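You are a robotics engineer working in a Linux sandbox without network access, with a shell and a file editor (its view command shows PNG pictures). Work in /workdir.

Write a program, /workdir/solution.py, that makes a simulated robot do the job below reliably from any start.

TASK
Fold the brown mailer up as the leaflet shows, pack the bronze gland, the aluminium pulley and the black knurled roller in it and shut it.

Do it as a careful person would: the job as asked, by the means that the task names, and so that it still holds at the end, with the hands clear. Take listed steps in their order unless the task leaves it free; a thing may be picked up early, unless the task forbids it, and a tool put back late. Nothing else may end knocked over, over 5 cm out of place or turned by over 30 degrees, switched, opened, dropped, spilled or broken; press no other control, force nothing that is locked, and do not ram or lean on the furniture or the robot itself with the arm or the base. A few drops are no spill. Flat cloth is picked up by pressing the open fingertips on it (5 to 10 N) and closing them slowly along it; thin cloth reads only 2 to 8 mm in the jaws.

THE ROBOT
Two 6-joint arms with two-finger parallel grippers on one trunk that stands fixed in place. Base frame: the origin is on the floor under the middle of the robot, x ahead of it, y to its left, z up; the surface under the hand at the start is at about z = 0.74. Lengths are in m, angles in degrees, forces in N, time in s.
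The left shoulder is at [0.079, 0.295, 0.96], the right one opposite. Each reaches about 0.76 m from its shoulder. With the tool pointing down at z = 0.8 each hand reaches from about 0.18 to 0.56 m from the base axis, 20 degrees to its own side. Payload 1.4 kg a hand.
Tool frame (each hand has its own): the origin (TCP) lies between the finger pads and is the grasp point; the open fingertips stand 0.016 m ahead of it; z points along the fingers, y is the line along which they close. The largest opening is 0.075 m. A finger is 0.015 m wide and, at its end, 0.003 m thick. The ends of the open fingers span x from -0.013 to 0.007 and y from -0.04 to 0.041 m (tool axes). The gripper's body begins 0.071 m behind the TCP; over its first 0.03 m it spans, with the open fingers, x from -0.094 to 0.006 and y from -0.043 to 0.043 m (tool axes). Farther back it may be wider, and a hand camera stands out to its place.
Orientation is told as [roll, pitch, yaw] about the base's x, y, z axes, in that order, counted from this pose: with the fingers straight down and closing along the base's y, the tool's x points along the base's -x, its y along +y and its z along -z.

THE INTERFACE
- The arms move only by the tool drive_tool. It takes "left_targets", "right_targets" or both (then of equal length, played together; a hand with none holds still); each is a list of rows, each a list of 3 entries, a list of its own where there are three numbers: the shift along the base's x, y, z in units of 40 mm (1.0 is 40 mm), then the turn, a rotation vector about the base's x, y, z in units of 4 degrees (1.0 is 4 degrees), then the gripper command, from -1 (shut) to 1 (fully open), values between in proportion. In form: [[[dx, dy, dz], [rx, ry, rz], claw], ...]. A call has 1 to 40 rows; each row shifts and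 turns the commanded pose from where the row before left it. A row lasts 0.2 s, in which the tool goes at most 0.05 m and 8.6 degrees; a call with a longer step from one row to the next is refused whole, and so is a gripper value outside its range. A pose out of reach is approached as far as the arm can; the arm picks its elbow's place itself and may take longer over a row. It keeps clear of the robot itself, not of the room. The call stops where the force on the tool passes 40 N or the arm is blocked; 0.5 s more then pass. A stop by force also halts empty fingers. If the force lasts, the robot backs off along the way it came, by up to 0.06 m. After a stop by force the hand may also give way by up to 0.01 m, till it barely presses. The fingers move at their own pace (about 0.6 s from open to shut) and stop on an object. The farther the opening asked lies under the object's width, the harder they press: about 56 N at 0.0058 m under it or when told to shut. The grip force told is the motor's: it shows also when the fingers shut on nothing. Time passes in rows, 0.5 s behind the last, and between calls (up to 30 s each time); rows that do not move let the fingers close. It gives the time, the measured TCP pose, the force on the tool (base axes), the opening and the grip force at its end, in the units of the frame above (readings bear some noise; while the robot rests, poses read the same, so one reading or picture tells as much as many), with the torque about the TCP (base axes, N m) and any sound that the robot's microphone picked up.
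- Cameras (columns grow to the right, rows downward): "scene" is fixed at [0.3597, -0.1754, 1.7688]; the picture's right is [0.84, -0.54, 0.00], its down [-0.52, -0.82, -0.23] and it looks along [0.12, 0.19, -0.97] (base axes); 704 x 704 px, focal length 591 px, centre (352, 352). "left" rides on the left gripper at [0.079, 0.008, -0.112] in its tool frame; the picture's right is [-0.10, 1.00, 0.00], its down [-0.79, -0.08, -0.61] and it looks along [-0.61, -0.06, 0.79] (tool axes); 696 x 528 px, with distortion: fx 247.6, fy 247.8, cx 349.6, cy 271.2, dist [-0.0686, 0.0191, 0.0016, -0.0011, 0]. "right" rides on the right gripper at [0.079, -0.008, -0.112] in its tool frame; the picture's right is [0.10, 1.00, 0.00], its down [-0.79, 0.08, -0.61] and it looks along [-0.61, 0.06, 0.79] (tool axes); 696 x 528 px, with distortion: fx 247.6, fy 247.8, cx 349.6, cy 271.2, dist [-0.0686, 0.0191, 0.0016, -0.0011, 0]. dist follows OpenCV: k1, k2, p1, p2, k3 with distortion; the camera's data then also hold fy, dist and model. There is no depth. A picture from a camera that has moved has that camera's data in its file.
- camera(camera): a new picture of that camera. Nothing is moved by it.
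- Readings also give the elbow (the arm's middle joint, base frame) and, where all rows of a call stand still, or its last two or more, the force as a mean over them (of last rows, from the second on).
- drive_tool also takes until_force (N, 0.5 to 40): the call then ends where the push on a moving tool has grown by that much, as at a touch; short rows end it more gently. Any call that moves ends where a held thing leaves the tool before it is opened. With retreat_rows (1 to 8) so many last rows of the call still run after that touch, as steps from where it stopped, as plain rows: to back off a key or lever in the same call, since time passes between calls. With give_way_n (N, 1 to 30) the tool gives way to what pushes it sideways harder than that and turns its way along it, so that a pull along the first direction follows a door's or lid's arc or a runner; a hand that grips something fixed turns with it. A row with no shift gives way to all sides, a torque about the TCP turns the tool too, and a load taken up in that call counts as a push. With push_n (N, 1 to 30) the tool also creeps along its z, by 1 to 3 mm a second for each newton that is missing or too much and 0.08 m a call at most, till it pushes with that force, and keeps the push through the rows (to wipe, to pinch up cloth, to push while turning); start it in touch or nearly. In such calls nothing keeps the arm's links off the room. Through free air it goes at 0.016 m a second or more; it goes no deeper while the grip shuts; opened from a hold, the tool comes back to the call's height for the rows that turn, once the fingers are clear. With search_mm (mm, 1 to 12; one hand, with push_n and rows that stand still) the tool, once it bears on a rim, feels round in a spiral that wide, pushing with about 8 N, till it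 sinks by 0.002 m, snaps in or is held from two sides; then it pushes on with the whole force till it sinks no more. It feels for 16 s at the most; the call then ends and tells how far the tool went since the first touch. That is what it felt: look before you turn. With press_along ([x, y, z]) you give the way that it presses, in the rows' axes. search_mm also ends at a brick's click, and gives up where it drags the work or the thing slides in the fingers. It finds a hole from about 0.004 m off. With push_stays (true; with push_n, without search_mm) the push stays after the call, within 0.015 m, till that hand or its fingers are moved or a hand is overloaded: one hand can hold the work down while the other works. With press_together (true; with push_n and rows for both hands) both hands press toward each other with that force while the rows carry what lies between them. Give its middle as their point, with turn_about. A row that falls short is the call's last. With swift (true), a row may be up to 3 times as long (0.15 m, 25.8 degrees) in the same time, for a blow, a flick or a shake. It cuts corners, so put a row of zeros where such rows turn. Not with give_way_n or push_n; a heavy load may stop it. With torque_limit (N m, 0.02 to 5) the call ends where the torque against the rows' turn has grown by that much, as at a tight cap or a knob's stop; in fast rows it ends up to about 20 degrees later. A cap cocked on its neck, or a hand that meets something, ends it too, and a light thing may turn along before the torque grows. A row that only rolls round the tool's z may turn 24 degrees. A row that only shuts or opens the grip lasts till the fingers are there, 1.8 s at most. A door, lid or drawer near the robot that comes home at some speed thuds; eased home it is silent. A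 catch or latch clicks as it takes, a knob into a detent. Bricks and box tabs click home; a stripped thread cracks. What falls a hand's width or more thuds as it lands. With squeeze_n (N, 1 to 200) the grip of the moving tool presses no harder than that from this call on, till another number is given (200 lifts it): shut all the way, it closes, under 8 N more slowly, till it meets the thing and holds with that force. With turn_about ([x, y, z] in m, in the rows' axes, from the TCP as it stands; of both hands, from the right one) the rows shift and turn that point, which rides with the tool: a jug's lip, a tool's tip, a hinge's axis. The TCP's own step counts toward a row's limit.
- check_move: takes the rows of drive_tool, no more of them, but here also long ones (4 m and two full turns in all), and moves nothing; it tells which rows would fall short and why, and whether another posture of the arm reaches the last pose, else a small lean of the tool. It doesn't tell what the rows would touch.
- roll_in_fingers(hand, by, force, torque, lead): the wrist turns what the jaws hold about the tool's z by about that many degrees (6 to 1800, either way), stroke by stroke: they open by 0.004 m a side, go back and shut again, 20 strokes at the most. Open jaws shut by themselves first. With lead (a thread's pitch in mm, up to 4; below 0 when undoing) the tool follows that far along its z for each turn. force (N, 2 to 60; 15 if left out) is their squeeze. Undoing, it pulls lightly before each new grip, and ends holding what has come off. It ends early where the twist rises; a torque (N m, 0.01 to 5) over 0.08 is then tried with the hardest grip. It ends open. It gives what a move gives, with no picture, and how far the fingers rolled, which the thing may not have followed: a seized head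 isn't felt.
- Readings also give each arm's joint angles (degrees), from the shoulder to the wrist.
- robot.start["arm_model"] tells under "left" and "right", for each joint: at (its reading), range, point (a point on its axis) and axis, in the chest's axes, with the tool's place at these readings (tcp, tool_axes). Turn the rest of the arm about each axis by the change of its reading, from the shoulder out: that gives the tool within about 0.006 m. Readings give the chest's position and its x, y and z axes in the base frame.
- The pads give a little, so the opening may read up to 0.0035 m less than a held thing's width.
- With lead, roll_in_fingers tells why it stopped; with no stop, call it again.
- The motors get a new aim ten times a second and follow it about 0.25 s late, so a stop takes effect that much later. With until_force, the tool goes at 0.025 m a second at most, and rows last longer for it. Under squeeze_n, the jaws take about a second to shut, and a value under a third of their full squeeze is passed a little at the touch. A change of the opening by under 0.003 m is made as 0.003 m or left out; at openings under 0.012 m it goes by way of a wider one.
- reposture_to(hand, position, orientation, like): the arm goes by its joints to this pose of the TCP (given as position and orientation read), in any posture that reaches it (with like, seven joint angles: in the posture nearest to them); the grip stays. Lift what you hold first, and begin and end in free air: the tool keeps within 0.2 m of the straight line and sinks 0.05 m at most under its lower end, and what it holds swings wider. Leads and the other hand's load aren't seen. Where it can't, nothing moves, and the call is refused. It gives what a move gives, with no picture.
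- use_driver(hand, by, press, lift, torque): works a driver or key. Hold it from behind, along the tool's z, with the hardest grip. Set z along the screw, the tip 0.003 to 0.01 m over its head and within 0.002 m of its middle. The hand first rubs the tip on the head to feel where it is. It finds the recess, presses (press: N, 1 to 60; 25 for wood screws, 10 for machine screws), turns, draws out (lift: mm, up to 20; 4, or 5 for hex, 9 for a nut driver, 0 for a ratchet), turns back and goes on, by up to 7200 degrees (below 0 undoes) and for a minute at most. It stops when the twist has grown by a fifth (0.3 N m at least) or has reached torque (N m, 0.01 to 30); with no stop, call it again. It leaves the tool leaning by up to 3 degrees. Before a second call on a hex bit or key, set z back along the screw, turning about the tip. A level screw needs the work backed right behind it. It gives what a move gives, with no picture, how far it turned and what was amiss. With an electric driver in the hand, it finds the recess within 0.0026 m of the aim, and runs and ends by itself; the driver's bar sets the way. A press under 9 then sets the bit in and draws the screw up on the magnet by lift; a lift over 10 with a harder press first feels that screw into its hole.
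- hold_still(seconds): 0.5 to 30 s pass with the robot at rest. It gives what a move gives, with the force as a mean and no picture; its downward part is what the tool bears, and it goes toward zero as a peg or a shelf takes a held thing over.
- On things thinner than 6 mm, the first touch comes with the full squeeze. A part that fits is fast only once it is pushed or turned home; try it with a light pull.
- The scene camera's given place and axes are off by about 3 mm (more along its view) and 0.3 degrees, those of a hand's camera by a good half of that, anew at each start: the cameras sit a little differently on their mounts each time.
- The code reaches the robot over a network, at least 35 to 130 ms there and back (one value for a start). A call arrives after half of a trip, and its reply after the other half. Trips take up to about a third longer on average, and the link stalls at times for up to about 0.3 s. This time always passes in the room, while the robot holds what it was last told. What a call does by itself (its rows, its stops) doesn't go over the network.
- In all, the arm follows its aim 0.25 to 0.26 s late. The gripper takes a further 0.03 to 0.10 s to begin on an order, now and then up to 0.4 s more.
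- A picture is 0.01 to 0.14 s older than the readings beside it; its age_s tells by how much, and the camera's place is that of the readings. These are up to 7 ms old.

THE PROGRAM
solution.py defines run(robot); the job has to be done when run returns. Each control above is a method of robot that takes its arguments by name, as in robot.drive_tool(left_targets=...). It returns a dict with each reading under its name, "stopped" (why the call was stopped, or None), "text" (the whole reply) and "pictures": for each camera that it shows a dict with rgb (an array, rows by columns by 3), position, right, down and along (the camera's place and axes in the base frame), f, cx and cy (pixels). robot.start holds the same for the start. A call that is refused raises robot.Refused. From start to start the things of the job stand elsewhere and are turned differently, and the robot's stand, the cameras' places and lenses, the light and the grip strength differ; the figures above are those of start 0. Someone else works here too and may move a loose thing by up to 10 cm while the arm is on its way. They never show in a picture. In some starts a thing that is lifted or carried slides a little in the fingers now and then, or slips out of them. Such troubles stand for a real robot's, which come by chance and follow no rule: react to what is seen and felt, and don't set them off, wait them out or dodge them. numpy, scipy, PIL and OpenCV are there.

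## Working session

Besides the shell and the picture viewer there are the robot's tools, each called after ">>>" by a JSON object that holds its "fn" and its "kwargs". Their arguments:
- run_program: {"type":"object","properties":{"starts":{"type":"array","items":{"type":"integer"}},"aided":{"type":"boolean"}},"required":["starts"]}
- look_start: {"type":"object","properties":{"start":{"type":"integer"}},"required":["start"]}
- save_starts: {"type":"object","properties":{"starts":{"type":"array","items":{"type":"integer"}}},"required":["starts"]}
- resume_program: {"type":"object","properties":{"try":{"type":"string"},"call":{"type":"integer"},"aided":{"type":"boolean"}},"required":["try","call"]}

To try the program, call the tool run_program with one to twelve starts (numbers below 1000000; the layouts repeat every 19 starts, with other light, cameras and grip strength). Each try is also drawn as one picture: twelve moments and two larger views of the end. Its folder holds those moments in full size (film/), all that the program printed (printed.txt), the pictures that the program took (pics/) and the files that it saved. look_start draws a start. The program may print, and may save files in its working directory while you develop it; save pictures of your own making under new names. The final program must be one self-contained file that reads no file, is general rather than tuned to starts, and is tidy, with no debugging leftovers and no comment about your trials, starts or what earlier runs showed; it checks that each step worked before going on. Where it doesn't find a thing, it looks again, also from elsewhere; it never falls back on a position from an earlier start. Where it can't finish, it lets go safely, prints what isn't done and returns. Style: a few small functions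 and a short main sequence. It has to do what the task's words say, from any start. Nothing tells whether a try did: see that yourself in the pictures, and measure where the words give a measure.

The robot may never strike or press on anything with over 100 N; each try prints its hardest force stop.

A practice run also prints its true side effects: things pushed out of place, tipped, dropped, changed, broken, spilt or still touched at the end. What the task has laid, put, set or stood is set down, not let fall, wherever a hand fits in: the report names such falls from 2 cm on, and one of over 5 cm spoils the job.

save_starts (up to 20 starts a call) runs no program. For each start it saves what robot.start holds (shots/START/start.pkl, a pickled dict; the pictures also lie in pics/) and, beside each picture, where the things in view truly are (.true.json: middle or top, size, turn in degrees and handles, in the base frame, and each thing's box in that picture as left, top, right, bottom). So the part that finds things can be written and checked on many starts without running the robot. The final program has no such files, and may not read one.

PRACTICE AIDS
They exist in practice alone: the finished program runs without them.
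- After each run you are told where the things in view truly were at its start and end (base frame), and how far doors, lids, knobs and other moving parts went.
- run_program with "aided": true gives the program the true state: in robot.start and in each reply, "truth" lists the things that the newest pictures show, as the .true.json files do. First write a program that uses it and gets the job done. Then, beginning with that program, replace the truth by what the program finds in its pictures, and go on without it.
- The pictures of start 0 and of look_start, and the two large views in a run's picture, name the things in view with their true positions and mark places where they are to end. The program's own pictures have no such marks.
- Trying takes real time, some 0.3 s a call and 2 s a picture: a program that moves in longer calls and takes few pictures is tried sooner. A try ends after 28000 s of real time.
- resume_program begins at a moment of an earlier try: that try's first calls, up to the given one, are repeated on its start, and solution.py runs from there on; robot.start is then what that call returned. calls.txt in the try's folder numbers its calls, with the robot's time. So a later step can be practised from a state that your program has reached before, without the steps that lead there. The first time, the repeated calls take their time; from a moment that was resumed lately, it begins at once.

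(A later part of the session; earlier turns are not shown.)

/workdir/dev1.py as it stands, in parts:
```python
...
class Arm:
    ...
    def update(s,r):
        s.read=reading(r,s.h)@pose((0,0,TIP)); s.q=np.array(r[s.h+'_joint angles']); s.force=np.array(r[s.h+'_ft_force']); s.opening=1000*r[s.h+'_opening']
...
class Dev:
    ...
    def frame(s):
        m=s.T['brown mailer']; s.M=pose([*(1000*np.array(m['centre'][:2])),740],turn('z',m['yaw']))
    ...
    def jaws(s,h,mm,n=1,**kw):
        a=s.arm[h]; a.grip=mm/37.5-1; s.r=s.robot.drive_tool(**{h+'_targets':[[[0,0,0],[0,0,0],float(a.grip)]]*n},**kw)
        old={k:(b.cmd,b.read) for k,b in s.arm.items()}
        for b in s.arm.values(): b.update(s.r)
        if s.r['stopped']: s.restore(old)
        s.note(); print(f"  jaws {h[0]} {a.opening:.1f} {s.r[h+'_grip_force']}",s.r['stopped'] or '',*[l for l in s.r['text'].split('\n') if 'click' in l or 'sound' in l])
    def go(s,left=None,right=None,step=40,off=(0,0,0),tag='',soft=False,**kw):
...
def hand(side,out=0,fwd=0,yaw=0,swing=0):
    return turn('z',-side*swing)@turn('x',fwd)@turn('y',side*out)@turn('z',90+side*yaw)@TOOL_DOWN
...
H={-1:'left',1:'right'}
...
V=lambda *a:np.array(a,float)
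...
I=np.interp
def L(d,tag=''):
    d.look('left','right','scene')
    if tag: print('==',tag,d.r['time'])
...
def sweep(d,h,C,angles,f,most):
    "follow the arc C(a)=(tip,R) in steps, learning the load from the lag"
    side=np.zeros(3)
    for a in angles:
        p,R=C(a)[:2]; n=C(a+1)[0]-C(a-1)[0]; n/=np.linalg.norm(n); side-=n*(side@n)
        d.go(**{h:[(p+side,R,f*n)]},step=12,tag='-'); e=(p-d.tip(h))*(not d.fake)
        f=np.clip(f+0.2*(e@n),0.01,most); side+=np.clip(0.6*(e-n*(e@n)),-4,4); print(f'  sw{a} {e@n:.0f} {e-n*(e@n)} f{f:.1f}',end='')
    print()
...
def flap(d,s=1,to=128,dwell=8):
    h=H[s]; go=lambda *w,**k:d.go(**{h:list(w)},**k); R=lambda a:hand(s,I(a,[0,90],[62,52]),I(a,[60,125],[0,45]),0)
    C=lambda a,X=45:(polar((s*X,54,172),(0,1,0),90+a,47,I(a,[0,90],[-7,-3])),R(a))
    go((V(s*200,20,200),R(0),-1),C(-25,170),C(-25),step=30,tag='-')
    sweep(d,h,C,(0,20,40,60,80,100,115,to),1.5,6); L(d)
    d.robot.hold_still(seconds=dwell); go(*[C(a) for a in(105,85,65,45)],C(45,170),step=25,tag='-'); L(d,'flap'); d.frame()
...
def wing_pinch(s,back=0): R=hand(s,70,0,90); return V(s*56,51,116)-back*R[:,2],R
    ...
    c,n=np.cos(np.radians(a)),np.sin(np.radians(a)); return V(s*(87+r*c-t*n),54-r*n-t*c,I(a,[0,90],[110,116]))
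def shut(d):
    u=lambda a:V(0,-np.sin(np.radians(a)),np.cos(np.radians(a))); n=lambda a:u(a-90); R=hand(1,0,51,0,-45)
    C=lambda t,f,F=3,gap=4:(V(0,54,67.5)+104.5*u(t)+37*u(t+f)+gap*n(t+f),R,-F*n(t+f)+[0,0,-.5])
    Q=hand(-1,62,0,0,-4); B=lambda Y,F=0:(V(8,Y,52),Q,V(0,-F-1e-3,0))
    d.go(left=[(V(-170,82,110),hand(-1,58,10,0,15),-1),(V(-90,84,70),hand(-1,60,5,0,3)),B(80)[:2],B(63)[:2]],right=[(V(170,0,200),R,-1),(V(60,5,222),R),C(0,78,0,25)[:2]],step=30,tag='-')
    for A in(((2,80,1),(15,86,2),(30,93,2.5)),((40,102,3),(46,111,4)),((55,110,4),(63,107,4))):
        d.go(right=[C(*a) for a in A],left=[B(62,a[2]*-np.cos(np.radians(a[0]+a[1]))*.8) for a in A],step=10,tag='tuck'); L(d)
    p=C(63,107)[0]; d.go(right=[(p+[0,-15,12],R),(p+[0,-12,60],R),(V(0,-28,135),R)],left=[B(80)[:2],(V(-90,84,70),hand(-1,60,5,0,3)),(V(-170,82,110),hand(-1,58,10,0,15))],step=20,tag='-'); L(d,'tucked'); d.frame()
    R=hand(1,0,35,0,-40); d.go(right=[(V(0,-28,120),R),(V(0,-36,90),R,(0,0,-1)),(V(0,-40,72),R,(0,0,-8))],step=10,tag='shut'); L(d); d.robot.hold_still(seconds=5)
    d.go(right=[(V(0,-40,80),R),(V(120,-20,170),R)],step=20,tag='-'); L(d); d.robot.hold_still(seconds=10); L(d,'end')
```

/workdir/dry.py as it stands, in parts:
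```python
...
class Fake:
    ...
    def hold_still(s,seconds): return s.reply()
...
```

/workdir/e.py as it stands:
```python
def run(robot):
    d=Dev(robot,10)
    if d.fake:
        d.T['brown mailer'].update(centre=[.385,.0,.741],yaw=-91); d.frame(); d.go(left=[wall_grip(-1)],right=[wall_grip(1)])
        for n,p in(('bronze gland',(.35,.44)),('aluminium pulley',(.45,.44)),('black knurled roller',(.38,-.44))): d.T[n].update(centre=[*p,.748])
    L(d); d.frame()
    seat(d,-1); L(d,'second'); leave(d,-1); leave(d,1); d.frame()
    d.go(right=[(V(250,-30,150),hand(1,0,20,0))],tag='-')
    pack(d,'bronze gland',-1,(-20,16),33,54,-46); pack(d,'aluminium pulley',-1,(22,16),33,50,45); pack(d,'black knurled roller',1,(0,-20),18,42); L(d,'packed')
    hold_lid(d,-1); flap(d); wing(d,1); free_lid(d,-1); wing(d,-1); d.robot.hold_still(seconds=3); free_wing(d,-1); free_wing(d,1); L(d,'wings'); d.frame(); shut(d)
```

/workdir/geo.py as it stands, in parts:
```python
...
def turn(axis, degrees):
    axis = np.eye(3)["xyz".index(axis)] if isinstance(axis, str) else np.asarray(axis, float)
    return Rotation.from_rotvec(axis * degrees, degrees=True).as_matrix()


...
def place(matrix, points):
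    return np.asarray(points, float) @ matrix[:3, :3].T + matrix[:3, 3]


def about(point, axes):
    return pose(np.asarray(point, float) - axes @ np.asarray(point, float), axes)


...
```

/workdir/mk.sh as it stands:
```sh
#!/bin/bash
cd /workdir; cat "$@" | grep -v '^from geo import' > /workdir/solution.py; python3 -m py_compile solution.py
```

```bash
cd /workdir; tail -50 runs/074_start10/printed.txt | cut -c1-220; ls runs/074_start10/pics | tail -30; cat mont.py res.py
```

```text
lift r [410.5 -12.8  17.8] F[ 0.2 -1.  -1.8] o41
lift r [410.2 -11.8 106.8] F[ 0.3 -1.6 -2.3] o41
[  0.9 -16.   53. ]
set r [ -0.2 -14.4   9.5] F[ 0.6  0.3 -1.3] o41
  jaws r 49.3 0.0 
  LOOK [-0.  0.] -92.0 tilt 0 lfe=90 liw=100 llw=-1 low=90 lwt=80 Lid=-2 rbe=90 rfe=90 riw=99 rlw=-1 row=90 rwt=80
black knurled roller [ -0.4 -16.   11. ] 0
  LOOK [-0.  0.] -92.0 tilt 0 lfe=90 liw=100 llw=-1 low=90 lwt=80 rbe=90 rfe=90 riw=99 rlw=-1 row=90 rwt=80
== packed 523.0
  jaws l 2.2 52.7 
lid held l [-72.7  52.4 122.6] F[-1.  -0.9  8.3] o2
  LOOK [ 0. -1.] -92.0 tilt 0 B=90 lbe=90 liw=100 low=90 lwt=80 rfe=90 rlw=-1 row=90 rwt=80
  sw0 -2 [ 1.2 -0.  -0.3] f1.1  sw20 8 [-0.7  0.1 -0.3] f2.7  sw40 13 [-0.7 -1.3  1.9] f5.4  sw60 1 [-0.7 -1.4  1. ] f5.7  sw80 -12 [-3.3  7.4 -1.8] f3.2  sw100 -5 [-0.2  6.   0.7] f2.3  sw115 -1 [2.7 1.8 0.7] f2.1  sw12
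  LOOK [ 0. -1.] -93.0 tilt 0 B=90 lbe=90 liw=100 llw=2 low=90 lwt=80 riw=99 rlw=-1 row=90 rwt=80 Fl=125
  LOOK [ 0. -1.] -93.0 tilt 0 B=90 F=91 lbe=90 lfe=90 liw=100 llw=2 low=90 lwt=80 rlw=-1 rwt=80 Fl=74
== flap 558.4
wing r [111.8  22.7 110.5] F[ 1.7  1.4 -0.4] o58
  LOOK [-1. -1.] -93.0 tilt 0 lbe=90 liw=100 llw=2 low=90 lwt=80 rfe=90 riw=99 rlw=54 row=90 rwt=80 Fl=74
wing r [ 59.5  30.  117.5] F[ 3.1 -1.9  0.4] o58
  LOOK [0. 0.] -93.0 tilt 0 B=90 liw=100 llw=2 low=90 lwt=80 riw=99 rlw=144 row=90 rwt=80 Fl=74
  jaws r 6.2 40.7 
pinched r [ 58.4  50.6 109.4] F[0.6 0.5 6. ] o6
  LOOK [ 0. -1.] -93.0 tilt 0 B=90 liw=100 llw=2 low=90 lwt=80 riw=99 rlw=172 row=90 rwt=80 Fl=74
== wing 573.9
  jaws l 30.2 0.0 
wing l [-111.3   23.4  109.8] F[-1.7  2.9 -0.3] o58
  LOOK [-1. -0.] -93.0 tilt 0 B=90 liw=100 llw=55 low=90 lwt=80 riw=99 rlw=172 row=90 rwt=80 Fl=74
wing l [-59.6  29.3 119.1] F[-2.3 -2.9  0. ] o58
  LOOK [-1. -0.] -94.0 tilt 0 B=90 liw=100 llw=141 low=90 lwt=80 riw=99 rlw=172 row=90 rwt=80 Fl=74
  jaws l 6.2 47.7 
pinched l [-58.1  52.  110.7] F[-3.1  1.   8.4] o6
  LOOK [-1. -0.] -94.0 tilt 0 B=91 liw=100 llw=172 low=90 lwt=80 riw=99 rlw=172 row=90 rwt=80 Fl=74
== wing 591.2
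  jaws l 50.2 0.2 
  jaws r 50.1 0.3 
  LOOK [-2. -1.] -95.0 tilt 0 lfe=90 liw=100 llw=102 low=90 lwt=80 Lid=-1 rfe=90 riw=99 rlw=104 row=90 rwt=80 Fl=74
== wings 604.3
tuck l [ 8.2 60.7 51.8] F[ 0.9  0.5 -0.8] o0 r [ 10.2 -29.7 131.7] F[ 0.5 -0.1  0.1] o0
  LOOK [0. 0.] -95.0 tilt 0 B=91 F=90 liw=100 llw=102 low=90 lwt=80 rbe=90 rlw=103 rwt=80 Fl=74
tuck l [ 9.  55.9 53.3] F[0.5 1.  1. ] o0 r [  6.9 -25.2 110. ] F[-0.   0.1  0.9] o0
  LOOK [-1. -4.] -96.0 tilt 0 B=91 F=90 liw=100 llw=102 low=90 lwt=80 rbe=90 rlw=103 rwt=80 Fl=74
tuck l [ 9.  55.9 53.3] F[-0.1  1.3  0. ] o0 r [  2.3 -28.3  88.7] F[ 0.2 -0.5  0.1] o0
  LOOK [-1. -4.] -96.0 tilt 0 B=91 F=90 liw=100 llw=102 lwt=80 rfe=90 riw=99 rlw=103 rwt=80 Fl=74
  LOOK [-1. -4.] -96.0 tilt 0 B=91 F=90 liw=100 llw=102 low=90 lwt=80 rfe=90 riw=99 rlw=103 rwt=80 Fl=74
== tucked 619.3
shut r [  9.3 -46.3  71.1] F[ 1.5 -1.3 12.5] o0
  LOOK [0. 0.] -96.0 tilt 0 B=90 F=91 llw=102 lwt=80 rbe=90 rfe=90 riw=99 rlw=103 row=90 rwt=80 Fl=94
  LOOK [0. 0.] -96.0 tilt 0 liw=100 llw=102 low=90 lwt=80 rbe=90 rfe=90 riw=99 rlw=103 row=90 rwt=80 Fl=74
  LOOK [0. 0.] -96.0 tilt 0 lbe=90 liw=100 llw=102 low=90 lwt=80 rbe=90 riw=99 rlw=103 row=90 rwt=80 Fl=74
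== end 631.7
596_left.json
596_left.png
597_right.json
597_right.png
598_scene.json
598_scene.png
600_left.json
600_left.png
601_right.json
601_right.png
602_scene.json
602_scene.png
604_left.json
604_left.png
605_right.json
605_right.png
606_scene.json
606_scene.png
609_left.json
609_left.png
610_right.json
610_right.png
611_scene.json
611_scene.png
613_left.json
613_left.png
614_right.json
614_right.png
615_scene.json
615_scene.png
import sys,glob,os
from PIL import Image,ImageDraw
run=sys.argv[1]
if run=='last': run=sorted(glob.glob('/workdir/runs/*'))[-1]
elif not os.path.isdir(run): run=sorted(glob.glob(f'/workdir/runs/{run}*'))[-1]
pat=sys.argv[2] if len(sys.argv)>2 else ''
sl=eval('slice('+sys.argv[3]+')') if len(sys.argv)>3 else slice(None)
cols=int(sys.argv[4]) if len(sys.argv)>4 else 3
w=int(sys.argv[5]) if len(sys.argv)>5 else 520
F=[f for f in sorted(glob.glob(run+'/pics/*.png'),key=lambda f:(int(os.path.basename(f).split('_')[0]),f)) if any(p in os.path.basename(f) for p in pat.split(',')) and '/000_' not in f][sl]
ims=[Image.open(f) for f in F]; ims=[i.resize((w,int(i.height*w/i.width)),Image.LANCZOS) for i in ims]
h=max(i.height for i in ims)
W=Image.new('RGB',(cols*w,h*((len(F)+cols-1)//cols)))
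for k,(f,i) in enumerate(zip(F,ims)):
    ImageDraw.Draw(i).text((3,3),os.path.basename(f),fill=(255,255,0)); W.paste(i,((k%cols)*w,(k//cols)*h))
W.save('/workdir/v/a.png'); print(run,len(F))
"res.py RUN CALL|t=TIME : writes state.py for a resume"
import sys,pickle,numpy as np
from off import rundir
d=rundir(sys.argv[1]); C=[(int(l.split()[0]),float(l.split()[1]),l.split()[3]) for l in open(d+'/calls.txt') if l[0].isdigit()]
a=sys.argv[2]; n,t,k=[c for c in C if c[1]<=float(a[2:])+.06][-1] if a.startswith('t=') else C[-1] if a=='end' else [c for c in C if c[0]==int(a)][0]
log=pickle.load(open(d+'/log.pkl','rb')); i=max(i for i,e in enumerate(log) if e['time']<=t+.11); e=log[i]; T=log[min(i+1,len(log)-1)]['T']
open('state.py','w').write('STATE='+repr(dict(arm=e['arm'],T={k:{x:v[x] for x in v if x in('name','centre','yaw','tilt','now')} for k,v in T.items()}))+'\n'); print(d.split('/')[-1],'call',n,t,k,'log',e['time'])
```

```bash
cd /workdir; ls runs/074_start10/pics/*.png | tail -27 | head -12 | xargs -n1 basename | tr '\n' ' '; python3 mont.py 074 left,right,scene -24,-15 3 520
```

```text
573_left.png 574_right.png 575_scene.png 583_left.png 584_right.png 585_scene.png 588_left.png 589_right.png 590_scene.png 592_left.png 593_right.png 594_scene.png /workdir/runs/074_start10 9
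```

View /workdir/v/a.png

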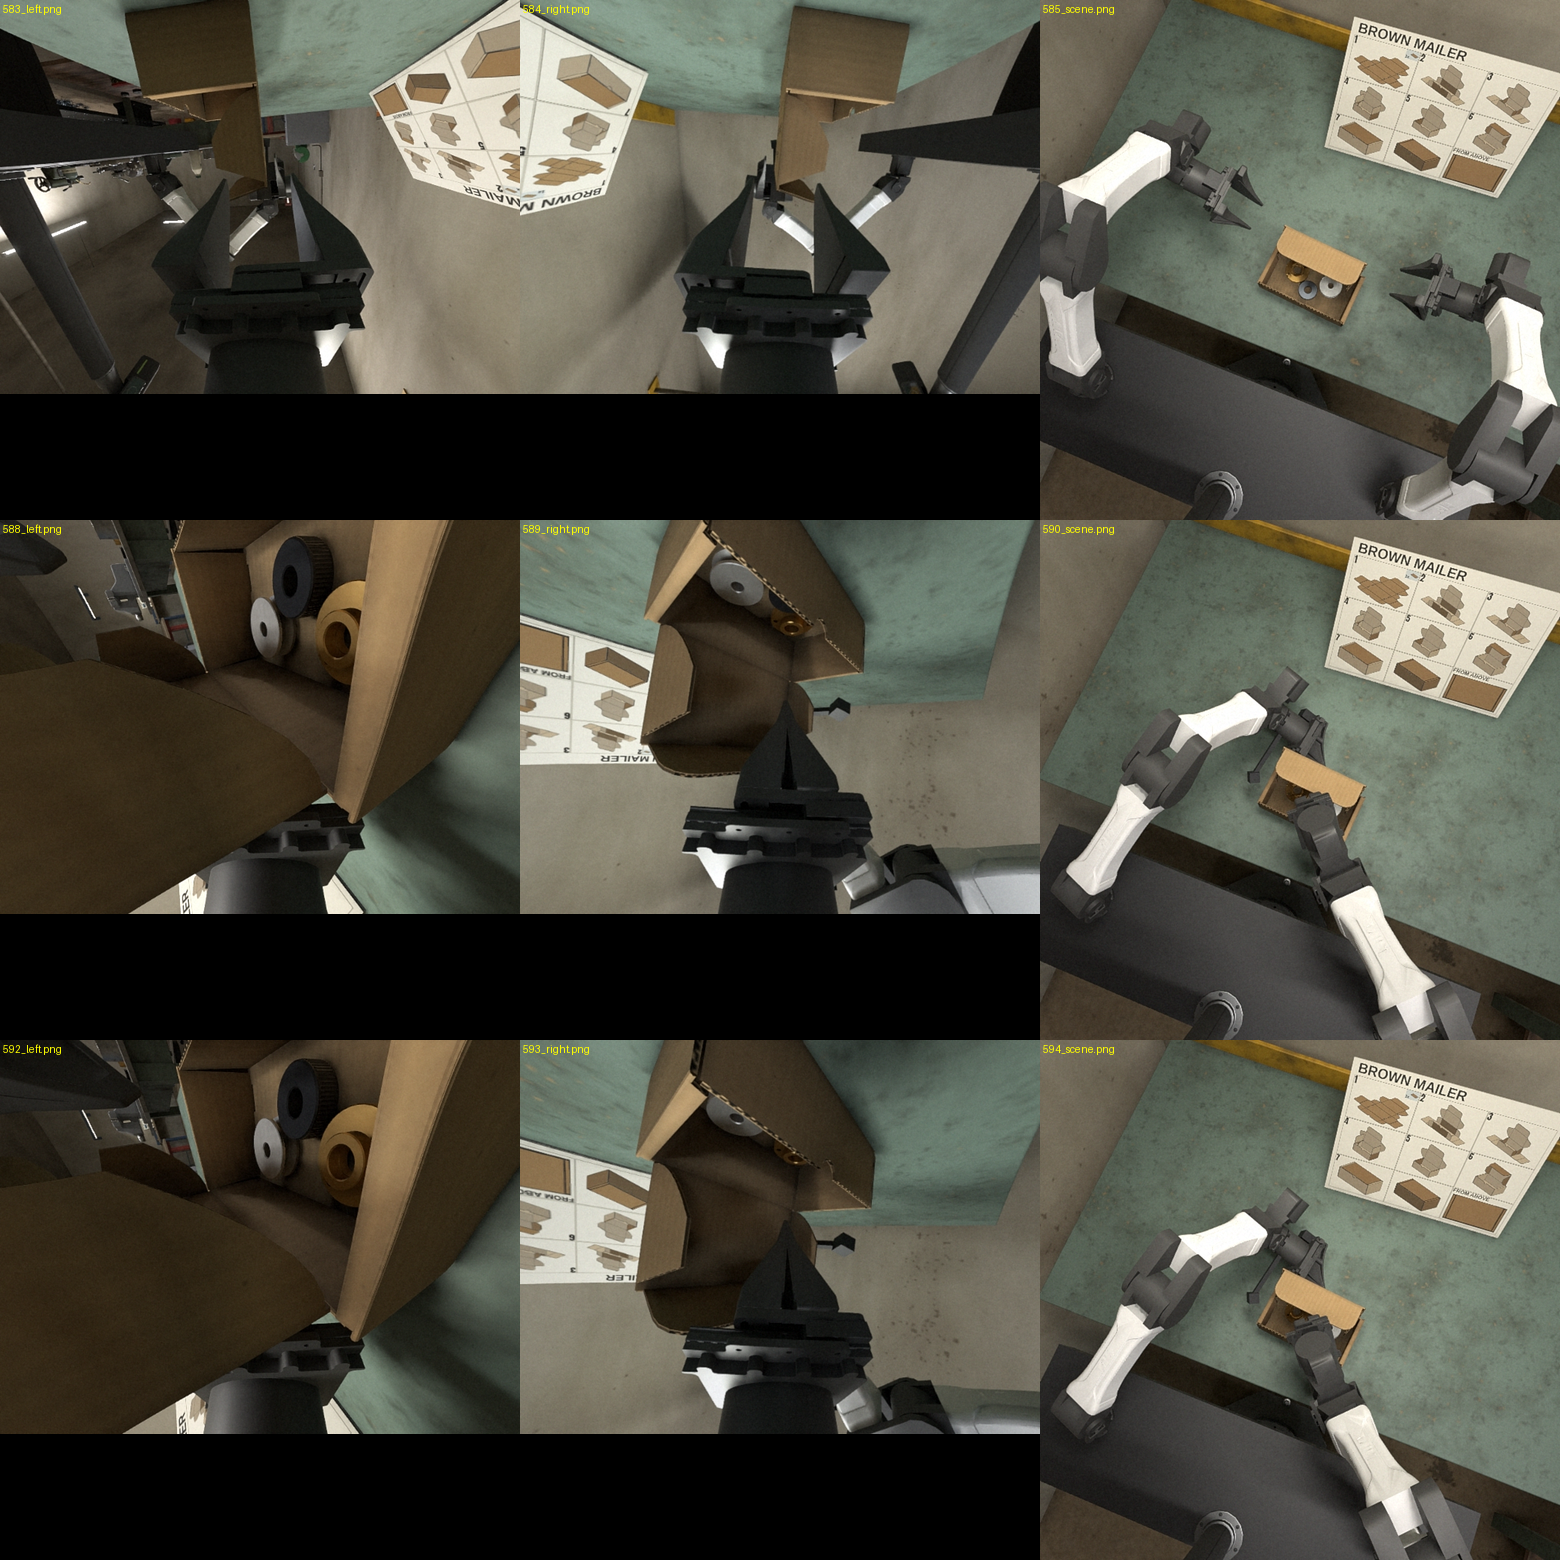

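```bash
cd /workdir
python3 - <<'E'
s=open('dev1.py').read()
i=s.index('def shut(d):')
s=s[:i]+'''def shut(d):
    u=lambda a:V(0,-np.sin(np.radians(a)),np.cos(np.radians(a))); n=lambda a:u(a-90); R=hand(1,0,48,90,-25)
    Q=lambda a:hand(-1,I(a,[0,50,90],[62,50,35]),I(a,[50,90],[0,10]),0,I(a,[0,40],[4,0]))
    B=lambda a,X=-10,r=85:(V(X,54,67.5)+r*u(a)+I(a,[50,90],[7,3])*n(a),Q(a))
    C=lambda f,t=50,gap=4:(V(15,54,67.5)+104.5*u(t)+42*u(t+f)+gap*n(t+f),R)
    d.go(left=[(V(-190,85,160),hand(-1,58,10,0,15),-1),B(-14,-80),B(-10)],right=[(V(190,-40,150),hand(1,35,25,90),-1),(V(60,-95,90),R),(V(0,-72,42),R)],step=30,tag='-')
    d.go(right=[(V(0,-59,35),R,V(0,.8,0))],step=10,tag='stop')
    sweep(d,'left',B,(0,12,25,38,50),1,5); L(d,'lid 50')
    d.go(right=[(V(5,-85,45),R),(V(15,-110,100),R),C(70,gap=22)],step=20,tag='-'); L(d); d.frame()
    sweep(d,'right',C,(75,88,100,112),1,5); L(d,'flap in')
    d.go(right=[(*C(112,54),V(0,3,0))],left=[(*B(54),-2.5*n(54))],step=8,tag='-')
    d.go(left=[(*B(a),-3*n(a)) for a in(58,62,68)],step=8,tag='68'); L(d,'lid 68')
    d.go(right=[(V(25,-80,95),R),(V(150,-70,150),hand(1,35,25,90))],step=20,tag='-'); L(d); d.frame()
    d.go(left=[(*B(a),-4*n(a)) for a in(75,83,90)],step=8,tag='90'); L(d)
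    d.go(left=[(*B(90),V(0,0,-12))],step=8,tag='pressed'); L(d); d.robot.hold_still(seconds=5)
    d.go(left=[B(90),(V(-30,-30,130),Q(90)),(V(-200,-20,170),Q(90))],step=20,tag='-'); L(d); d.robot.hold_still(seconds=10); L(d,'end')
'''
open('dev1.py','w').write(s)
open('e.py','w').write('''def run(robot):
    d=Dev(robot,10)
    if d.fake:
        d.T['brown mailer'].update(centre=[.385,.0,.741],yaw=-95); d.frame(); d.go(left=[wing_pinch(-1,100)],right=[wing_pinch(1,100)])
    L(d); d.frame(); shut(d)
''')
E
python3 res.py 074 t=604.3; ./mk.sh geo.py fit0.py cal.py dev1.py state.py e.py; python3 dry.py 10 2>&1 | grep -v LOOK | cut -c1-200 | tail -30
```

```text
074_start10 call 530 604.3 drive_tool log 604.3
call 2 e.py:[5, -11]  r keepout=-67@19/21 j4
call 3 e.py:[5, -10]  r keepout=-44@1/2 j4
call 9 e.py:[5, -8]  r keepout=-72@7/9 j4
call 10 e.py:[5, -7, -149]  r keepout=-50@1/3 j4
call 11 e.py:[5, -7, -149]  r keepout=-40@1/1 j4
call 12 e.py:[5, -7, -149]  r keepout=-34@1/1 j4
call 13 e.py:[5, -7, -149]  r keepout=-28@1/1 j4
call 14 e.py:[5, -6]  r keepout=-28@1/2 j4
call 15 e.py:[5, -5]  hands=5@5/5 cam-body
call 16 e.py:[5, -4]  r keepout=-56@4/11 j4
dry ok 19 calls 33 s
```

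```bash
cd /workdir; sed -i 's/R=hand(1,0,48,90,-25)/R=hand(1,40,15,90,-22)/; s/hand(1,35,25,90)/hand(1,45,10,90,-10)/g' dev1.py; ./mk.sh geo.py fit0.py cal.py dev1.py state.py e.py; python3 dry.py 10 2>&1 | grep -v LOOK | cut -c1-200 | tail -30; python3 - <<'E'
exec(open('solution.py').read())
R=hand(1,40,15,90,-22); print(R.round(2).tolist())
E
```

```text
call 14 e.py:[5, -6]  hands=3@2/2 f0--f0-
call 15 e.py:[5, -5]  hands=3@1/5 f0--f0-
dry ok 19 calls 33 s
[[0.65, 0.36, -0.67], [0.44, -0.9, -0.06], [-0.62, -0.26, -0.74]]
```

```bash
cd /workdir; sed -i 's/R=hand(1,40,15,90,-22)/R=hand(1,42,17,90,14)/; s/hand(1,45,10,90,-10)/hand(1,45,10,90,10)/g' dev1.py; ./mk.sh geo.py fit0.py cal.py dev1.py state.py e.py; python3 dry.py 10 2>&1 | grep -v LOOK | cut -c1-200 | tail -30
```

```text
call 2 e.py:[5, -11]  r keepout=-21@19/21 j4
call 3 e.py:[5, -10]  r keepout=5@1/2 j4
call 9 e.py:[5, -8]  r keepout=-26@7/9 j4
call 10 e.py:[5, -7, -149]  r keepout=-2@1/3 j4
call 14 e.py:[5, -6]  hands=4@2/2 f0--f0-
call 15 e.py:[5, -5]  hands=5@1/5 f0--f0+
call 16 e.py:[5, -4]  r keepout=-12@4/11 j4
dry ok 19 calls 33 s
```

```bash
cd /workdir; python3 - <<'E'
s=open('dev1.py').read()
s=s.replace("R=hand(1,42,17,90,14)","R=hand(1,44,13,90,10); S=hand(1,48,0,90,0); R0=hand(1,46,10,90,8)")
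s=s.replace("(V(190,-40,150),hand(1,45,10,90,10),-1),(V(60,-95,90),R),(V(0,-72,42),R)","(V(190,-40,150),S,-1),(V(60,-90,90),S),(V(0,-72,48),R0)")
s=s.replace("(V(0,-59,35),R,V(0,.8,0))","(V(0,-59.5,42),R0,V(0,.8,0))")
s=s.replace("(V(5,-85,45),R),(V(15,-110,100),R),C(70,gap=22)","(V(5,-80,48),S),(V(20,-100,85),S),(V(20,-98,120),S),C(70,gap=22)")
s=s.replace("(V(25,-80,95),R),(V(150,-70,150),hand(1,45,10,90,10))","(V(35,-70,95),R0),(V(160,-60,150),S)")
s=s.replace("V(15,54,67.5)+104.5","V(20,54,67.5)+104.5").replace("B=lambda a,X=-10","B=lambda a,X=-15")
open('dev1.py','w').write(s)
E
./mk.sh geo.py fit0.py cal.py dev1.py state.py e.py; python3 dry.py 10 2>&1 | grep -v LOOK | cut -c1-200 | tail -30
```

```text
call 9 e.py:[5, -8]  r keepout=6@10/10 j4
dry ok 19 calls 33 s
```

>>> {"fn": "resume_program", "kwargs": {"try": "074_start10", "call": 530, "aided": true}}

```text
start 10: the program ran to its end; ended at 659 s after 50 calls; force stops 0; side effects: parts mailer right dust is still touched; parts mailer left dust is still touched; picture: runs/075_start10/film.png
truly, at the start (base frame, m): brown mailer middle [0.371, 0.037, 0.741], turned -101.0 degrees; bronze gland middle [0.336, 0.265, 0.748], turned -47.0 degrees; brown mailer inside top [0.375, 0.036, 0.743], turned -101.0 degrees; aluminium pulley middle [0.535, 0.243, 0.748], turned -148.0 degrees; black knurled roller middle [0.556, -0.235, 0.748], turned 101.0 degrees; brown mailer right outer wall middle [0.346, -0.092, 0.741], turned to -0.0 degrees (shut 90.0, open 0.0); brown mailer left front ear middle [0.31, 0.17, 0.741], turned to -0.0 degrees (shut 90.0, open 0.0); brown mailer right wall top middle [0.339, -0.128, 0.741], turned to 0.0 degrees (shut 90.0, open 0.0); brown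 mailer left outer wall middle [0.397, 0.166, 0.741], turned to -0.0 degrees (shut 90.0, open 0.0); brown mailer left wall top middle [0.404, 0.201, 0.741], turned to 0.0 degrees (shut 90.0, open 0.0); brown mailer right front ear middle [0.265, -0.064, 0.741], turned to -0.0 degrees (shut 90.0, open 0.0); brown mailer right inner wall middle [0.333, -0.163, 0.741], turned to 0.0 degrees (shut 90.0, open 0.0); brown mailer left inner wall middle [0.41, 0.236, 0.741], turned to 0.0 degrees (shut 90.0, open 0.0); brown mailer right back ear middle [0.433, -0.096, 0.741], turned to 0.0 degrees (shut 90.0, open 0.0); brown mailer left back ear middle [0.478, 0.137, 0.741], turned to 0.0 degrees (shut 90.0, open 0.0); brown mailer front wall middle [0.286, 0.053, 0.741], turned to 0.0 degrees (shut 90.0, open 0.0)
truly, at the end (base frame, m): brown mailer middle [0.21, -0.055, 0.734], turned -90.0 degrees; brown mailer right lid wing middle [0.196, -0.137, 0.854], turned to 102.3 degrees (shut 90.0, open 0.0); brown mailer left lid wing middle [0.195, 0.026, 0.854], turned to 105.0 degrees (shut 90.0, open 0.0); brown mailer right back ear middle [0.228, -0.15, 0.775], turned to 89.6 degrees (shut 90.0, open 0.0); brown mailer lid middle [0.217, -0.055, 0.864], turned to 3.5 degrees (shut 90.0, open 0.0); brown mailer right wall top middle [0.186, -0.15, 0.796], turned to 80.2 degrees (shut 90.0, open 0.0); brown mailer left wall top middle [0.186, 0.04, 0.796], turned to 79.8 degrees (shut 90.0, open 0.0); brown mailer right outer wall middle [0.199, -0.154, 0.765], turned to 89.7 degrees (shut 90.0, open 0.0); brown mailer right inner wall middle [0.198, -0.147, 0.766], turned to 99.1 degrees (shut 90.0, open 0.0); brown mailer back wall middle [0.249, -0.055, 0.785],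 turned to 88.6 degrees (shut 90.0, open 0.0); brown mailer tuck flap middle [0.167, -0.055, 0.909], turned to 71.5 degrees (shut 90.0, open 0.0); brown mailer left outer wall middle [0.198, 0.043, 0.765], turned to 89.7 degrees (shut 90.0, open 0.0); brown mailer front wall middle [0.148, -0.055, 0.745], turned to 90.2 degrees (shut 90.0, open 0.0)
truly, parts that move: brown mailer right outer wall turns from 90 (shut) to 0 (open) degrees: -0 at the start, -0 to 90.3 on the way, 89.7 at the end; brown mailer left front ear turns from 90 (shut) to 0 (open) degrees: -0 at the start, -0 to 93.5 on the way, 89.7 at the end; brown mailer right wall top turns from 90 (shut) to 0 (open) degrees: 0 at the start, 0 to 80.2 on the way, 80.2 at the end; brown mailer left outer wall turns from 90 (shut) to 0 (open) degrees: -0 at the start, -0 to 90.4 on the way, 89.7 at the end; brown mailer left wall top turns from 90 (shut) to 0 (open) degrees: 0 at the start, 0 to 87.2 on the way, 79.8 at the end; brown mailer right front ear turns from 90 (shut) to 0 (open) degrees: -0 at the start, -0 to 89.8 on the way, 89.7 at the end; brown mailer right inner wall turns from 90 (shut) to 0 (open) degrees: 0 at the start, 0 to 99.2 on the way, 99.1 at the end; brown mailer left inner wall turns from 90 (shut) to 0 (open) degrees: 0 at the start, 0 to 99.6 on the way, 99.5 at the end
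  LOOK [0. 0.] -95.0 tilt 0 B=90 lfe=90 liw=100 llw=102 low=90 lwt=80 Lid=-1 rfe=90 riw=99 rlw=104 row=90 rwt=80 Fl=71
stop r [ -1.  -54.7  47.2] F[ 0.5 -0.8  0.2] o0
  sw0 -1 [ 0.8 -0.  -0.1] f0.9  sw12 4 [ 1.   0.1 -0.6] f1.6  sw25 9 [ 0.4  0.4 -1.1] f3.4  sw38 20 [ 1.3 -1.7  2.7] f5.0  sw50 32 [ 0.8 -8.3  8.1] f5.0
  LOOK [-3. -6.] -93.0 tilt 0 B=91 F=91 lfe=90 llw=102 lwt=80 Lid=18 rfe=90 riw=99 rlw=103 row=90 rwt=80 Fl=71
== lid 50 616.0
  LOOK [  4. -61.] -83.0 tilt 0 B=91 F=91 lbe=90 liw=100 llw=102 low=90 lwt=80 Lid=6 riw=99 rlw=103 rwt=80 Fl=60
  sw75 -3 [-1.4 -4.1 -2.3] f0.4  sw88 -1 [ 1.7 -2.  -1.8] f0.2  sw100 -1 [-0.7  0.5  0.7] f0.0  sw112 -1 [-0.4  0.8  2. ] f0.0
  LOOK [0. 0.] -83.0 tilt 0 B=91 F=91 llw=102 lwt=80 Lid=8 rfe=90 riw=99 rlw=103 row=90 rwt=80 Fl=60
== flap in 623.5
68 l [-18.7  18.2 115.9] F[-5.3  8.8  6.1] o0
  LOOK [ -5. -32.] -70.0 tilt 0 B=91 F=90 llw=102 Lid=6 rbe=90 rfe=90 riw=99 rlw=103 row=90 rwt=80 Fl=76
== lid 68 627.8
  LOOK [  7. -62.] -65.0 tilt 0 B=91 F=90 lbe=90 liw=100 llw=102 low=90 lwt=80 Lid=7 rbe=90 rfe=90 rlw=103 row=90 rwt=80 Fl=70
90 l [-11.1 -13.2  79.4] F[-2.2  6.3  7.8] o0
  LOOK [ -4. -79.] -89.0 tilt 17 B=90 F=90 liw=100 llw=103 low=90 lwt=80 Lid=4 rbe=90 riw=99 rlw=103 row=90 rwt=80 Fl=77
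pressed l [-15.2 -12.5  75.2] F[ 2.2  6.2 10.5] o0
  LOOK [ -3. -78.] -89.0 tilt 17 B=90 F=90 liw=100 llw=103 low=90 Lid=4 rbe=90 riw=99 rlw=103 row=90 rwt=80 Fl=79
  LOOK [ -3. -72.] -90.0 tilt 21 B=89 F=90 llw=105 low=90 lwt=80 Lid=4 rbe=90 riw=99 rlw=102 row=90 rwt=80 Fl=72
  LOOK [ -3. -72.] -90.0 tilt 21 B=89 F=90 llw=105 low=90 lwt=80 Lid=4 rbe=90 riw=99 rlw=102 row=90 rwt=80 Fl=72
== end 647.5
```

```bash
cd /workdir; python3 mont.py 075 left,right,scene 3,9 3 520
```

```text
/workdir/runs/075_start10 6
```

View /workdir/v/a.png

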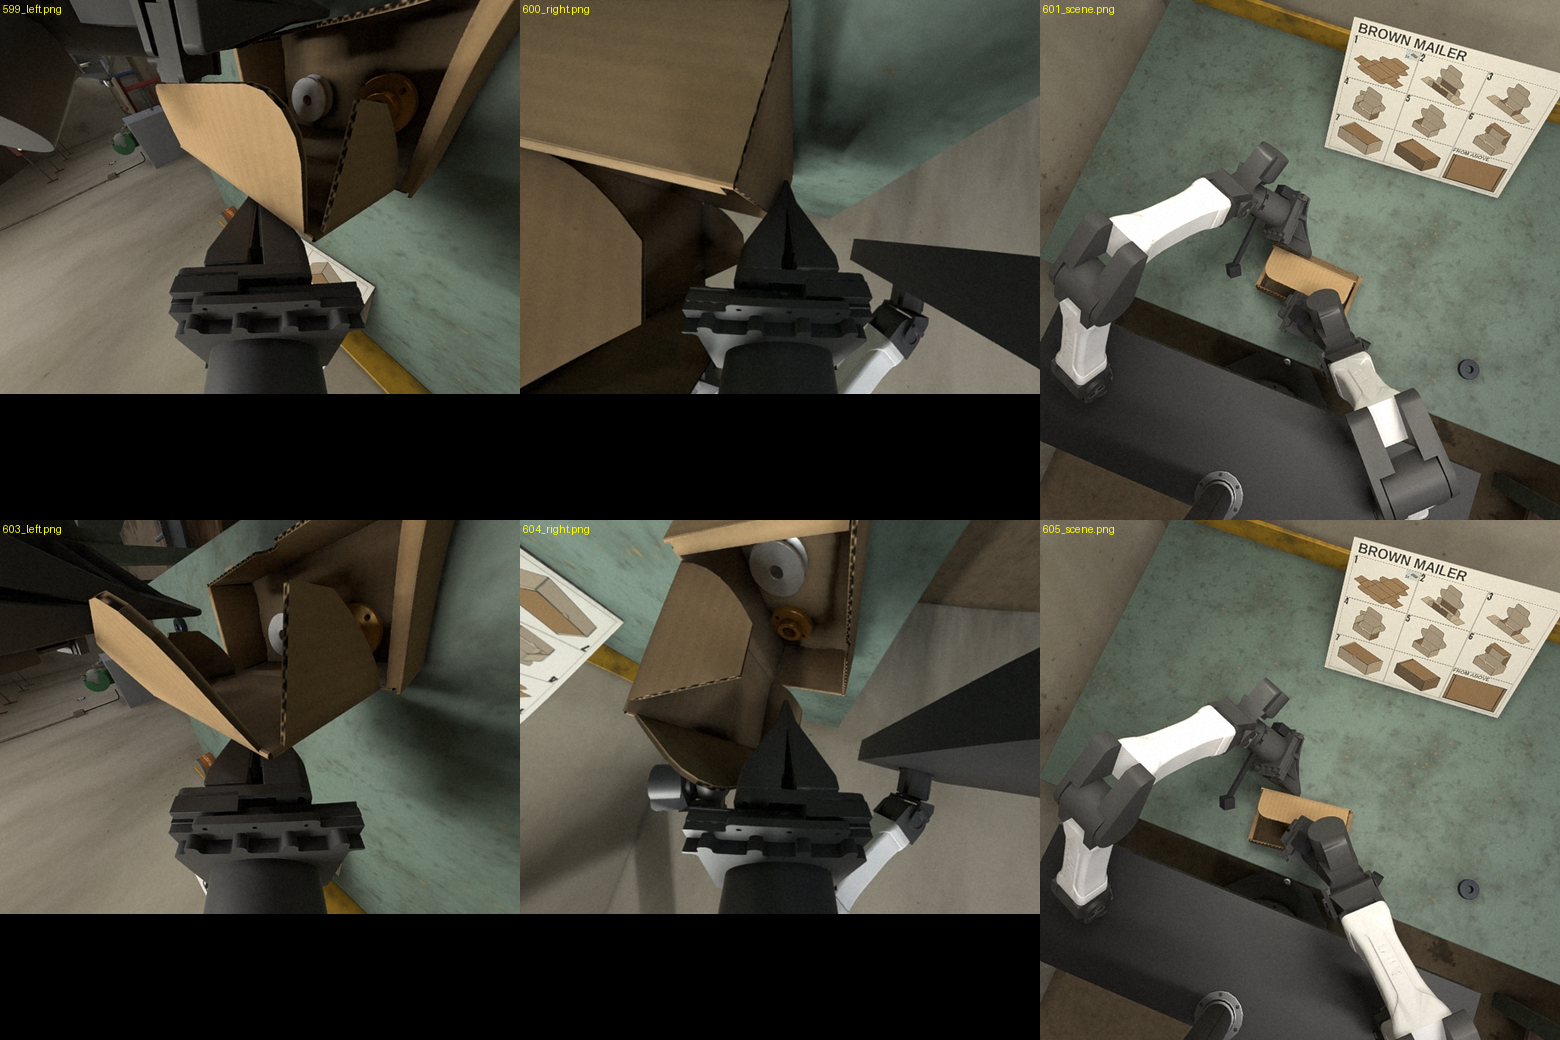

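```bash
cd /workdir
python3 - <<'E'
s=open('dev1.py').read()
i=s.index('def shut(d):')
s=s[:i]+'''def lid_turn(t,p,R): T=about((0,54,67.5),turn('x',t)); return place(T,p),T[:3,:3]@R
def bend_lid(d,to=64,back=28):
    u=lambda a:V(0,-np.sin(np.radians(a)),np.cos(np.radians(a)))
    W=lambda s,t,f:(*lid_turn(t,*wing_pinch(s)),V(0,0,-I(t,[0,40],[5,1]))+f*u(t+90))
    for A in((10,20,30),(42,54,to)): d.go(**{H[s]:[W(s,t,1) for t in A] for s in(-1,1)},step=10,tag='bent',soft=True); L(d)
    d.robot.hold_still(seconds=8); d.go(**{H[s]:[W(s,t,0) for t in(50,38)]+[lid_turn(back,*wing_pinch(s))] for s in(-1,1)},step=10,tag='back',soft=True); L(d); d.frame()
    for s in(-1,1): d.jaws(H[s],44,squeeze_n=200)
    d.go(**{H[s]:[lid_turn(back,*wing_pinch(s,100))] for s in(-1,1)},step=15,tag='-'); L(d,'bent'); d.frame()
def shut(d):
    u=lambda a:V(0,-np.sin(np.radians(a)),np.cos(np.radians(a))); n=lambda a:u(a-90); R=hand(1,44,13,90,10); S=hand(1,48,0,90,0); a0=d.A['Lid'] if not d.fake else 30
    Q=lambda a:hand(-1,I(a,[0,50,90],[62,50,35]),I(a,[50,90],[0,10]),0,I(a,[0,40],[4,0]))
    B=lambda a,X=-15,r=85:(V(X,54,67.5)+r*u(a)+I(a,[50,90],[7,3])*n(a),Q(a))
    C=lambda f,t=50,gap=4:(V(20,54,67.5)+104.5*u(t)+42*u(t+f)+gap*n(t+f),R)
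    d.go(left=[(V(-190,50,160),hand(-1,58,10,0,10),-1),B(a0-18,-110),B(a0-12)],right=[(V(190,-60,150),S,-1)],step=30,tag='-')
    sweep(d,'left',B,(a0,(a0+50)/2,50),.5,3); L(d,'lid 50'); d.frame()
    d.go(right=[C(66,gap=30),C(70,gap=12)],step=20,tag='-')
    sweep(d,'right',C,(75,88,100,112),1,5); L(d,'flap in')
    d.go(right=[(*C(112,54),V(0,3,0))],left=[(*B(54),-2*n(54))],step=8,tag='-')
    d.go(left=[(*B(a),-2.5*n(a)) for a in(58,62,68)],step=8,tag='68'); L(d,'lid 68')
    d.go(right=[(V(35,-70,95),R),(V(160,-60,150),S)],step=20,tag='-'); L(d); d.frame()
    d.go(left=[(*B(a),-4*n(a)) for a in(75,83,90)],step=8,tag='90'); L(d)
    d.go(left=[(*B(90),V(0,0,-12))],step=8,tag='pressed'); L(d); d.robot.hold_still(seconds=5)
    d.go(left=[B(90),(V(-30,-30,130),Q(90)),(V(-200,-20,170),Q(90))],step=20,tag='-'); L(d); d.robot.hold_still(seconds=10); L(d,'end')
'''
open('dev1.py','w').write(s)
open('e.py','w').write('''def run(robot):
    d=Dev(robot,10)
    if d.fake:
        d.T['brown mailer'].update(centre=[.385,.0,.741],yaw=-95); d.frame(); d.go(left=[wing_pinch(-1)],right=[wing_pinch(1)])
    L(d); d.frame(); bend_lid(d); shut(d)
''')
E
python3 res.py 074 t=591.2; ./mk.sh geo.py fit0.py cal.py dev1.py state.py e.py; python3 dry.py 10 2>&1 | grep -v LOOK | cut -c1-200 | tail -30; cat hand.py | sed -n 1,96p
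```

```text
074_start10 call 520 591.2 drive_tool log 591.2
call 3 e.py:[5, -19]  r UNREACH=-72@6/6 J4  r keepout=-32@6/6 j4  l J4=2@6/6
call 4 e.py:[5, -18]  r UNREACH=-45@1/7 J4  r keepout=-14@1/7 j4  r J4=3@3/7
call 12 e.py:[5, -8]  r keepout=2@10/12 j4
dry ok 22 calls 40 s
from geo import *
from cal import ARM
from scipy.spatial import ConvexHull
np.set_printoptions(precision=0,suppress=True,linewidth=200)
JOINTS=[0,1,3,4,5,6]
def down(yaw=0,lean=0,toward=0): return turn('z',toward)@turn('y',-lean)@turn('z',-toward)@turn('z',yaw)@TOOL_DOWN
def rotvec(R): return Rotation.from_matrix(R).as_rotvec(degrees=True)
def box(x0,x1,y0,y1,z0,z1): return np.array([(x,y,z) for x in(x0,x1) for y in(y0,y1) for z in(z0,z1)],float)
def cyl(c,axis,r,h0,h1,n=10):
    axis=np.array(axis,float); axis=axis/np.linalg.norm(axis); u=np.cross(axis,[.3,.5,.8]); u/=np.linalg.norm(u); v=np.cross(axis,u)
    return np.array([np.array(c)+h*axis+r*(np.cos(a)*u+np.sin(a)*v) for h in(h0,h1) for a in np.arange(n)*2*np.pi/n])
FZ=[(16,-6,5,2),(0,-18,6,5),(-20,-42,6,10),(-40,-70,6,20),(-55,-90,6,30),(-71,-92,6,30)]
def hand_parts(opening):
    "convex parts in the TCP frame"
    g=opening/2; P={}
    for s in(-1,1):
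        for i,(a,b) in enumerate(zip(FZ,FZ[1:])):
            P[f'f{i}{"-+"[s>0]}']=np.array([(x,s*(g+y),z) for z,x0,x1,t in(a,b) for x in(x0,x1) for y in(0,t)],float)
    P['body']=box(-94,6,-45,45,-101,-71); P['motor']=cyl((-44,0,0),(0,0,-1),29,101,200)
    c=np.array([79,0,-112.]); al=np.array([-.61,0,.79]); dn=np.array([-.79,0,-.61])
    P['cam']=np.array([c+a*al+b*dn+[0,y,0] for a in(0,-20) for b in(-11,11) for y in(-20,20)])
    P['stick']=box(-20,75,-10,10,-126,-118)
    return P
def ik(h,T,q=None):
    m=ARM[h]; q=np.array(m['at'] if q is None else q,float)
    for i in range(60):
        P,A,F=joint_axes(m,q); F=F@pose((0,0,TIP)); J=np.r_[np.cross(np.radians(A),F[:3,3]-P).T,3*A.T][:,JOINTS]
        e=np.r_[T[:3,3]-F[:3,3],3*rotvec(T[:3,:3]@F[:3,:3].T)]
        if np.abs(e).max()<0.2: break
        dq=np.linalg.solve(J.T@J+1e-2*np.eye(6),J.T@e); q[JOINTS]+=dq*min(1,15/np.abs(dq).max())
        q=np.clip(q,*np.array(m['range']).T)
    return q,np.abs(e).max()
def arm_parts(h,M,p,R,opening=0):
    T=M@pose(p,R); q,e=ik(h,T); P,A,F=joint_axes(ARM[h],q); I=np.linalg.inv(M)
    parts={n:place(pose(p,R)@pose((0,0,-TIP)),v) for n,v in hand_parts(opening).items()}
    if e<1:
        L=np.linalg.norm(P[4]-P[3])
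        for n,v in dict(drum=cyl(P[5],A[5],34,-5,47),j4=cyl(P[4],A[4],34,-35,35),fore=cyl(P[3],P[4]-P[3],30,0,L),upper=cyl(P[1],P[3]-P[1],35,0,264)).items(): parts[n]=place(I,v)
    lim=np.array(ARM[h]['range']); marg=np.minimum(q-lim[:,0],lim[:,1]-q)[JOINTS]
    return parts,q[JOINTS],e,marg.min()
def outline_pts(o,step=5):
    o=np.array(o,float); lo,hi=o.min(0),o.max(0)
    G=[(x,y) for x in np.arange(lo[0],hi[0],step) for y in np.arange(lo[1],hi[1],step) if cv2.pointPolygonTest(np.float32(o),(x,y),False)>0]
    for a,b in zip(o,np.roll(o,-1,0)): G+=list(np.linspace(a,b,int(np.linalg.norm(b-a)/2)+2))
    return np.c_[np.array(G),np.zeros(len(G))]
PTS={n:outline_pts(v[3]) for n,v in PANELS.items()}
def sd(hull,pts): E=ConvexHull(hull).equations; return (pts@E[:,:3].T+E[:,3]).max(1).min()
def dense(v):
    i,j=np.triu_indices(len(v),1); return np.vstack([v]+[v[i]*t+v[j]*(1-t) for t in(.25,.5,.75)])
def F(**k):
    "F=front B=back L=lid Fl=flap; e,o,t,i,w with optional l/r prefix"
    full={'e':['front ear','back ear'],'fe':['front ear'],'be':['back ear'],'o':['outer'],'t':['top'],'i':['inner'],'w':['wing']}; out={}
    for n,a in k.items():
        if n in('F','B','L','Fl'): out[dict(F='front',B='back',L='lid',Fl='flap')[n]]=a; continue
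        sides=['left','right']
        if n not in full: sides=[dict(l='left',r='right')[n[0]]]; n=n[1:]
        for s in sides:
            for w in full[n]: out[f'{s} {w}']=a
    return out
SCENES=[]
def check(tag,folds,left=None,right=None,xc=400,yc=0,near=12,draw=False,yaw=-90):
    M=pose((xc,yc,740),turn('z',yaw)); PP=panel_poses(folds); pts={n:place(PP[n],PTS[n]) for n in PANELS}; out=[]; A={}
    plate=place(np.linalg.inv(M),box(-100,178,-450,450,800,890)); trunk=place(np.linalg.inv(M),box(-100,150,-200,200,890,1200))
    for h,w in(('left',left),('right',right)):
        if w is None: continue
        parts,q,e,marg=arm_parts(h,M,*w); A[h]=parts; s=f'{h[0].upper()}:'+(f' UNREACH {e:.0f} {q}' if e>1 else f' lim{marg:.0f}{q}' if marg<10 else '')
        for n,P in pts.items():
            d,k=min((sd(v,P)-1.5,k) for k,v in parts.items())
            if d<near: s+=f' {"".join(x[0] for x in n.split()) if " " in n else n}/{k}={d:.0f}'
        d,k=min((v[:,2].min(),k) for k,v in parts.items() if k[:2] not in('f0','f1'))
        if d<near: s+=f' table/{k}={d:.0f}'
        d,k=min((min(sd(plate,dense(v)),sd(trunk,dense(v))),k) for k,v in parts.items() if k!='upper')
        if d<25: s+=f' plate/{k}={d:.0f}'
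        out.append(s)
    if len(A)==2:
        d,k=min((min(sd(v,dense(u)),sd(u,dense(v))),a+'-'+b) for a,v in A['left'].items() for b,u in A['right'].items() if np.linalg.norm(v.mean(0)-u.mean(0))<220) if any(np.linalg.norm(v.mean(0)-u.mean(0))<220 for v in A['left'].values() for u in A['right'].values()) else (99,'')
        if d<20: out.append(f'hands {k}={d:.0f}')
    print(tag,' | '.join(out))
    if draw: SCENES.append((tag,PP,A))
def render(w=400):
    rows=[]
    for tag,PP,A in SCENES:
        ims=[]
        for ax,c in[(((1,0,0),(0,0,-1)),(0,0,140)),(((0,1,0),(0,0,-1)),(0,0,140)),(((1,0,0),(0,-1,0)),(0,20,0))]:
            im=np.full((int(w*.75),w,3),255,np.uint8); f=lambda P:np.round(((P-c)@np.array(ax).T*w/520+[w/2,w*.375])*16).astype(np.int32)
            for n,v in PANELS.items(): cv2.polylines(im,[f(place(PP[n],np.c_[np.array(v[3],float),np.zeros(len(v[3]))]))],True,(30,90,160),1,cv2.LINE_AA,4)
            for h,parts in A.items():
                for k,v in parts.items():
                    if k!='upper': cv2.polylines(im,[cv2.convexHull(f(v))],True,(200,60,0) if h=='left' else (0,140,0),1,cv2.LINE_AA,4)
            cv2.putText(im,tag,(3,12),0,.4,(0,0,0)); ims.append(im)
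        rows.append(np.hstack(ims))
    cv2.imwrite('/workdir/v/a.png',np.vstack(rows))
def hand(side,out=0,fwd=0,yaw=0,swing=0):
    "side -1 left/+1 right; yaw 0: default (closing along X), 90: body side inward (closing along Y); out: hand leans outward; fwd: hand leans toward robot; swing: about Z, + = fingers point toward lid"
    return turn('z',-side*swing)@turn('x',fwd)@turn('y',side*out)@turn('z',90+side*yaw)@TOOL_DOWN
def arcp(r,a): return r*np.cos(np.radians(a)),1.5+r*np.sin(np.radians(a))
```

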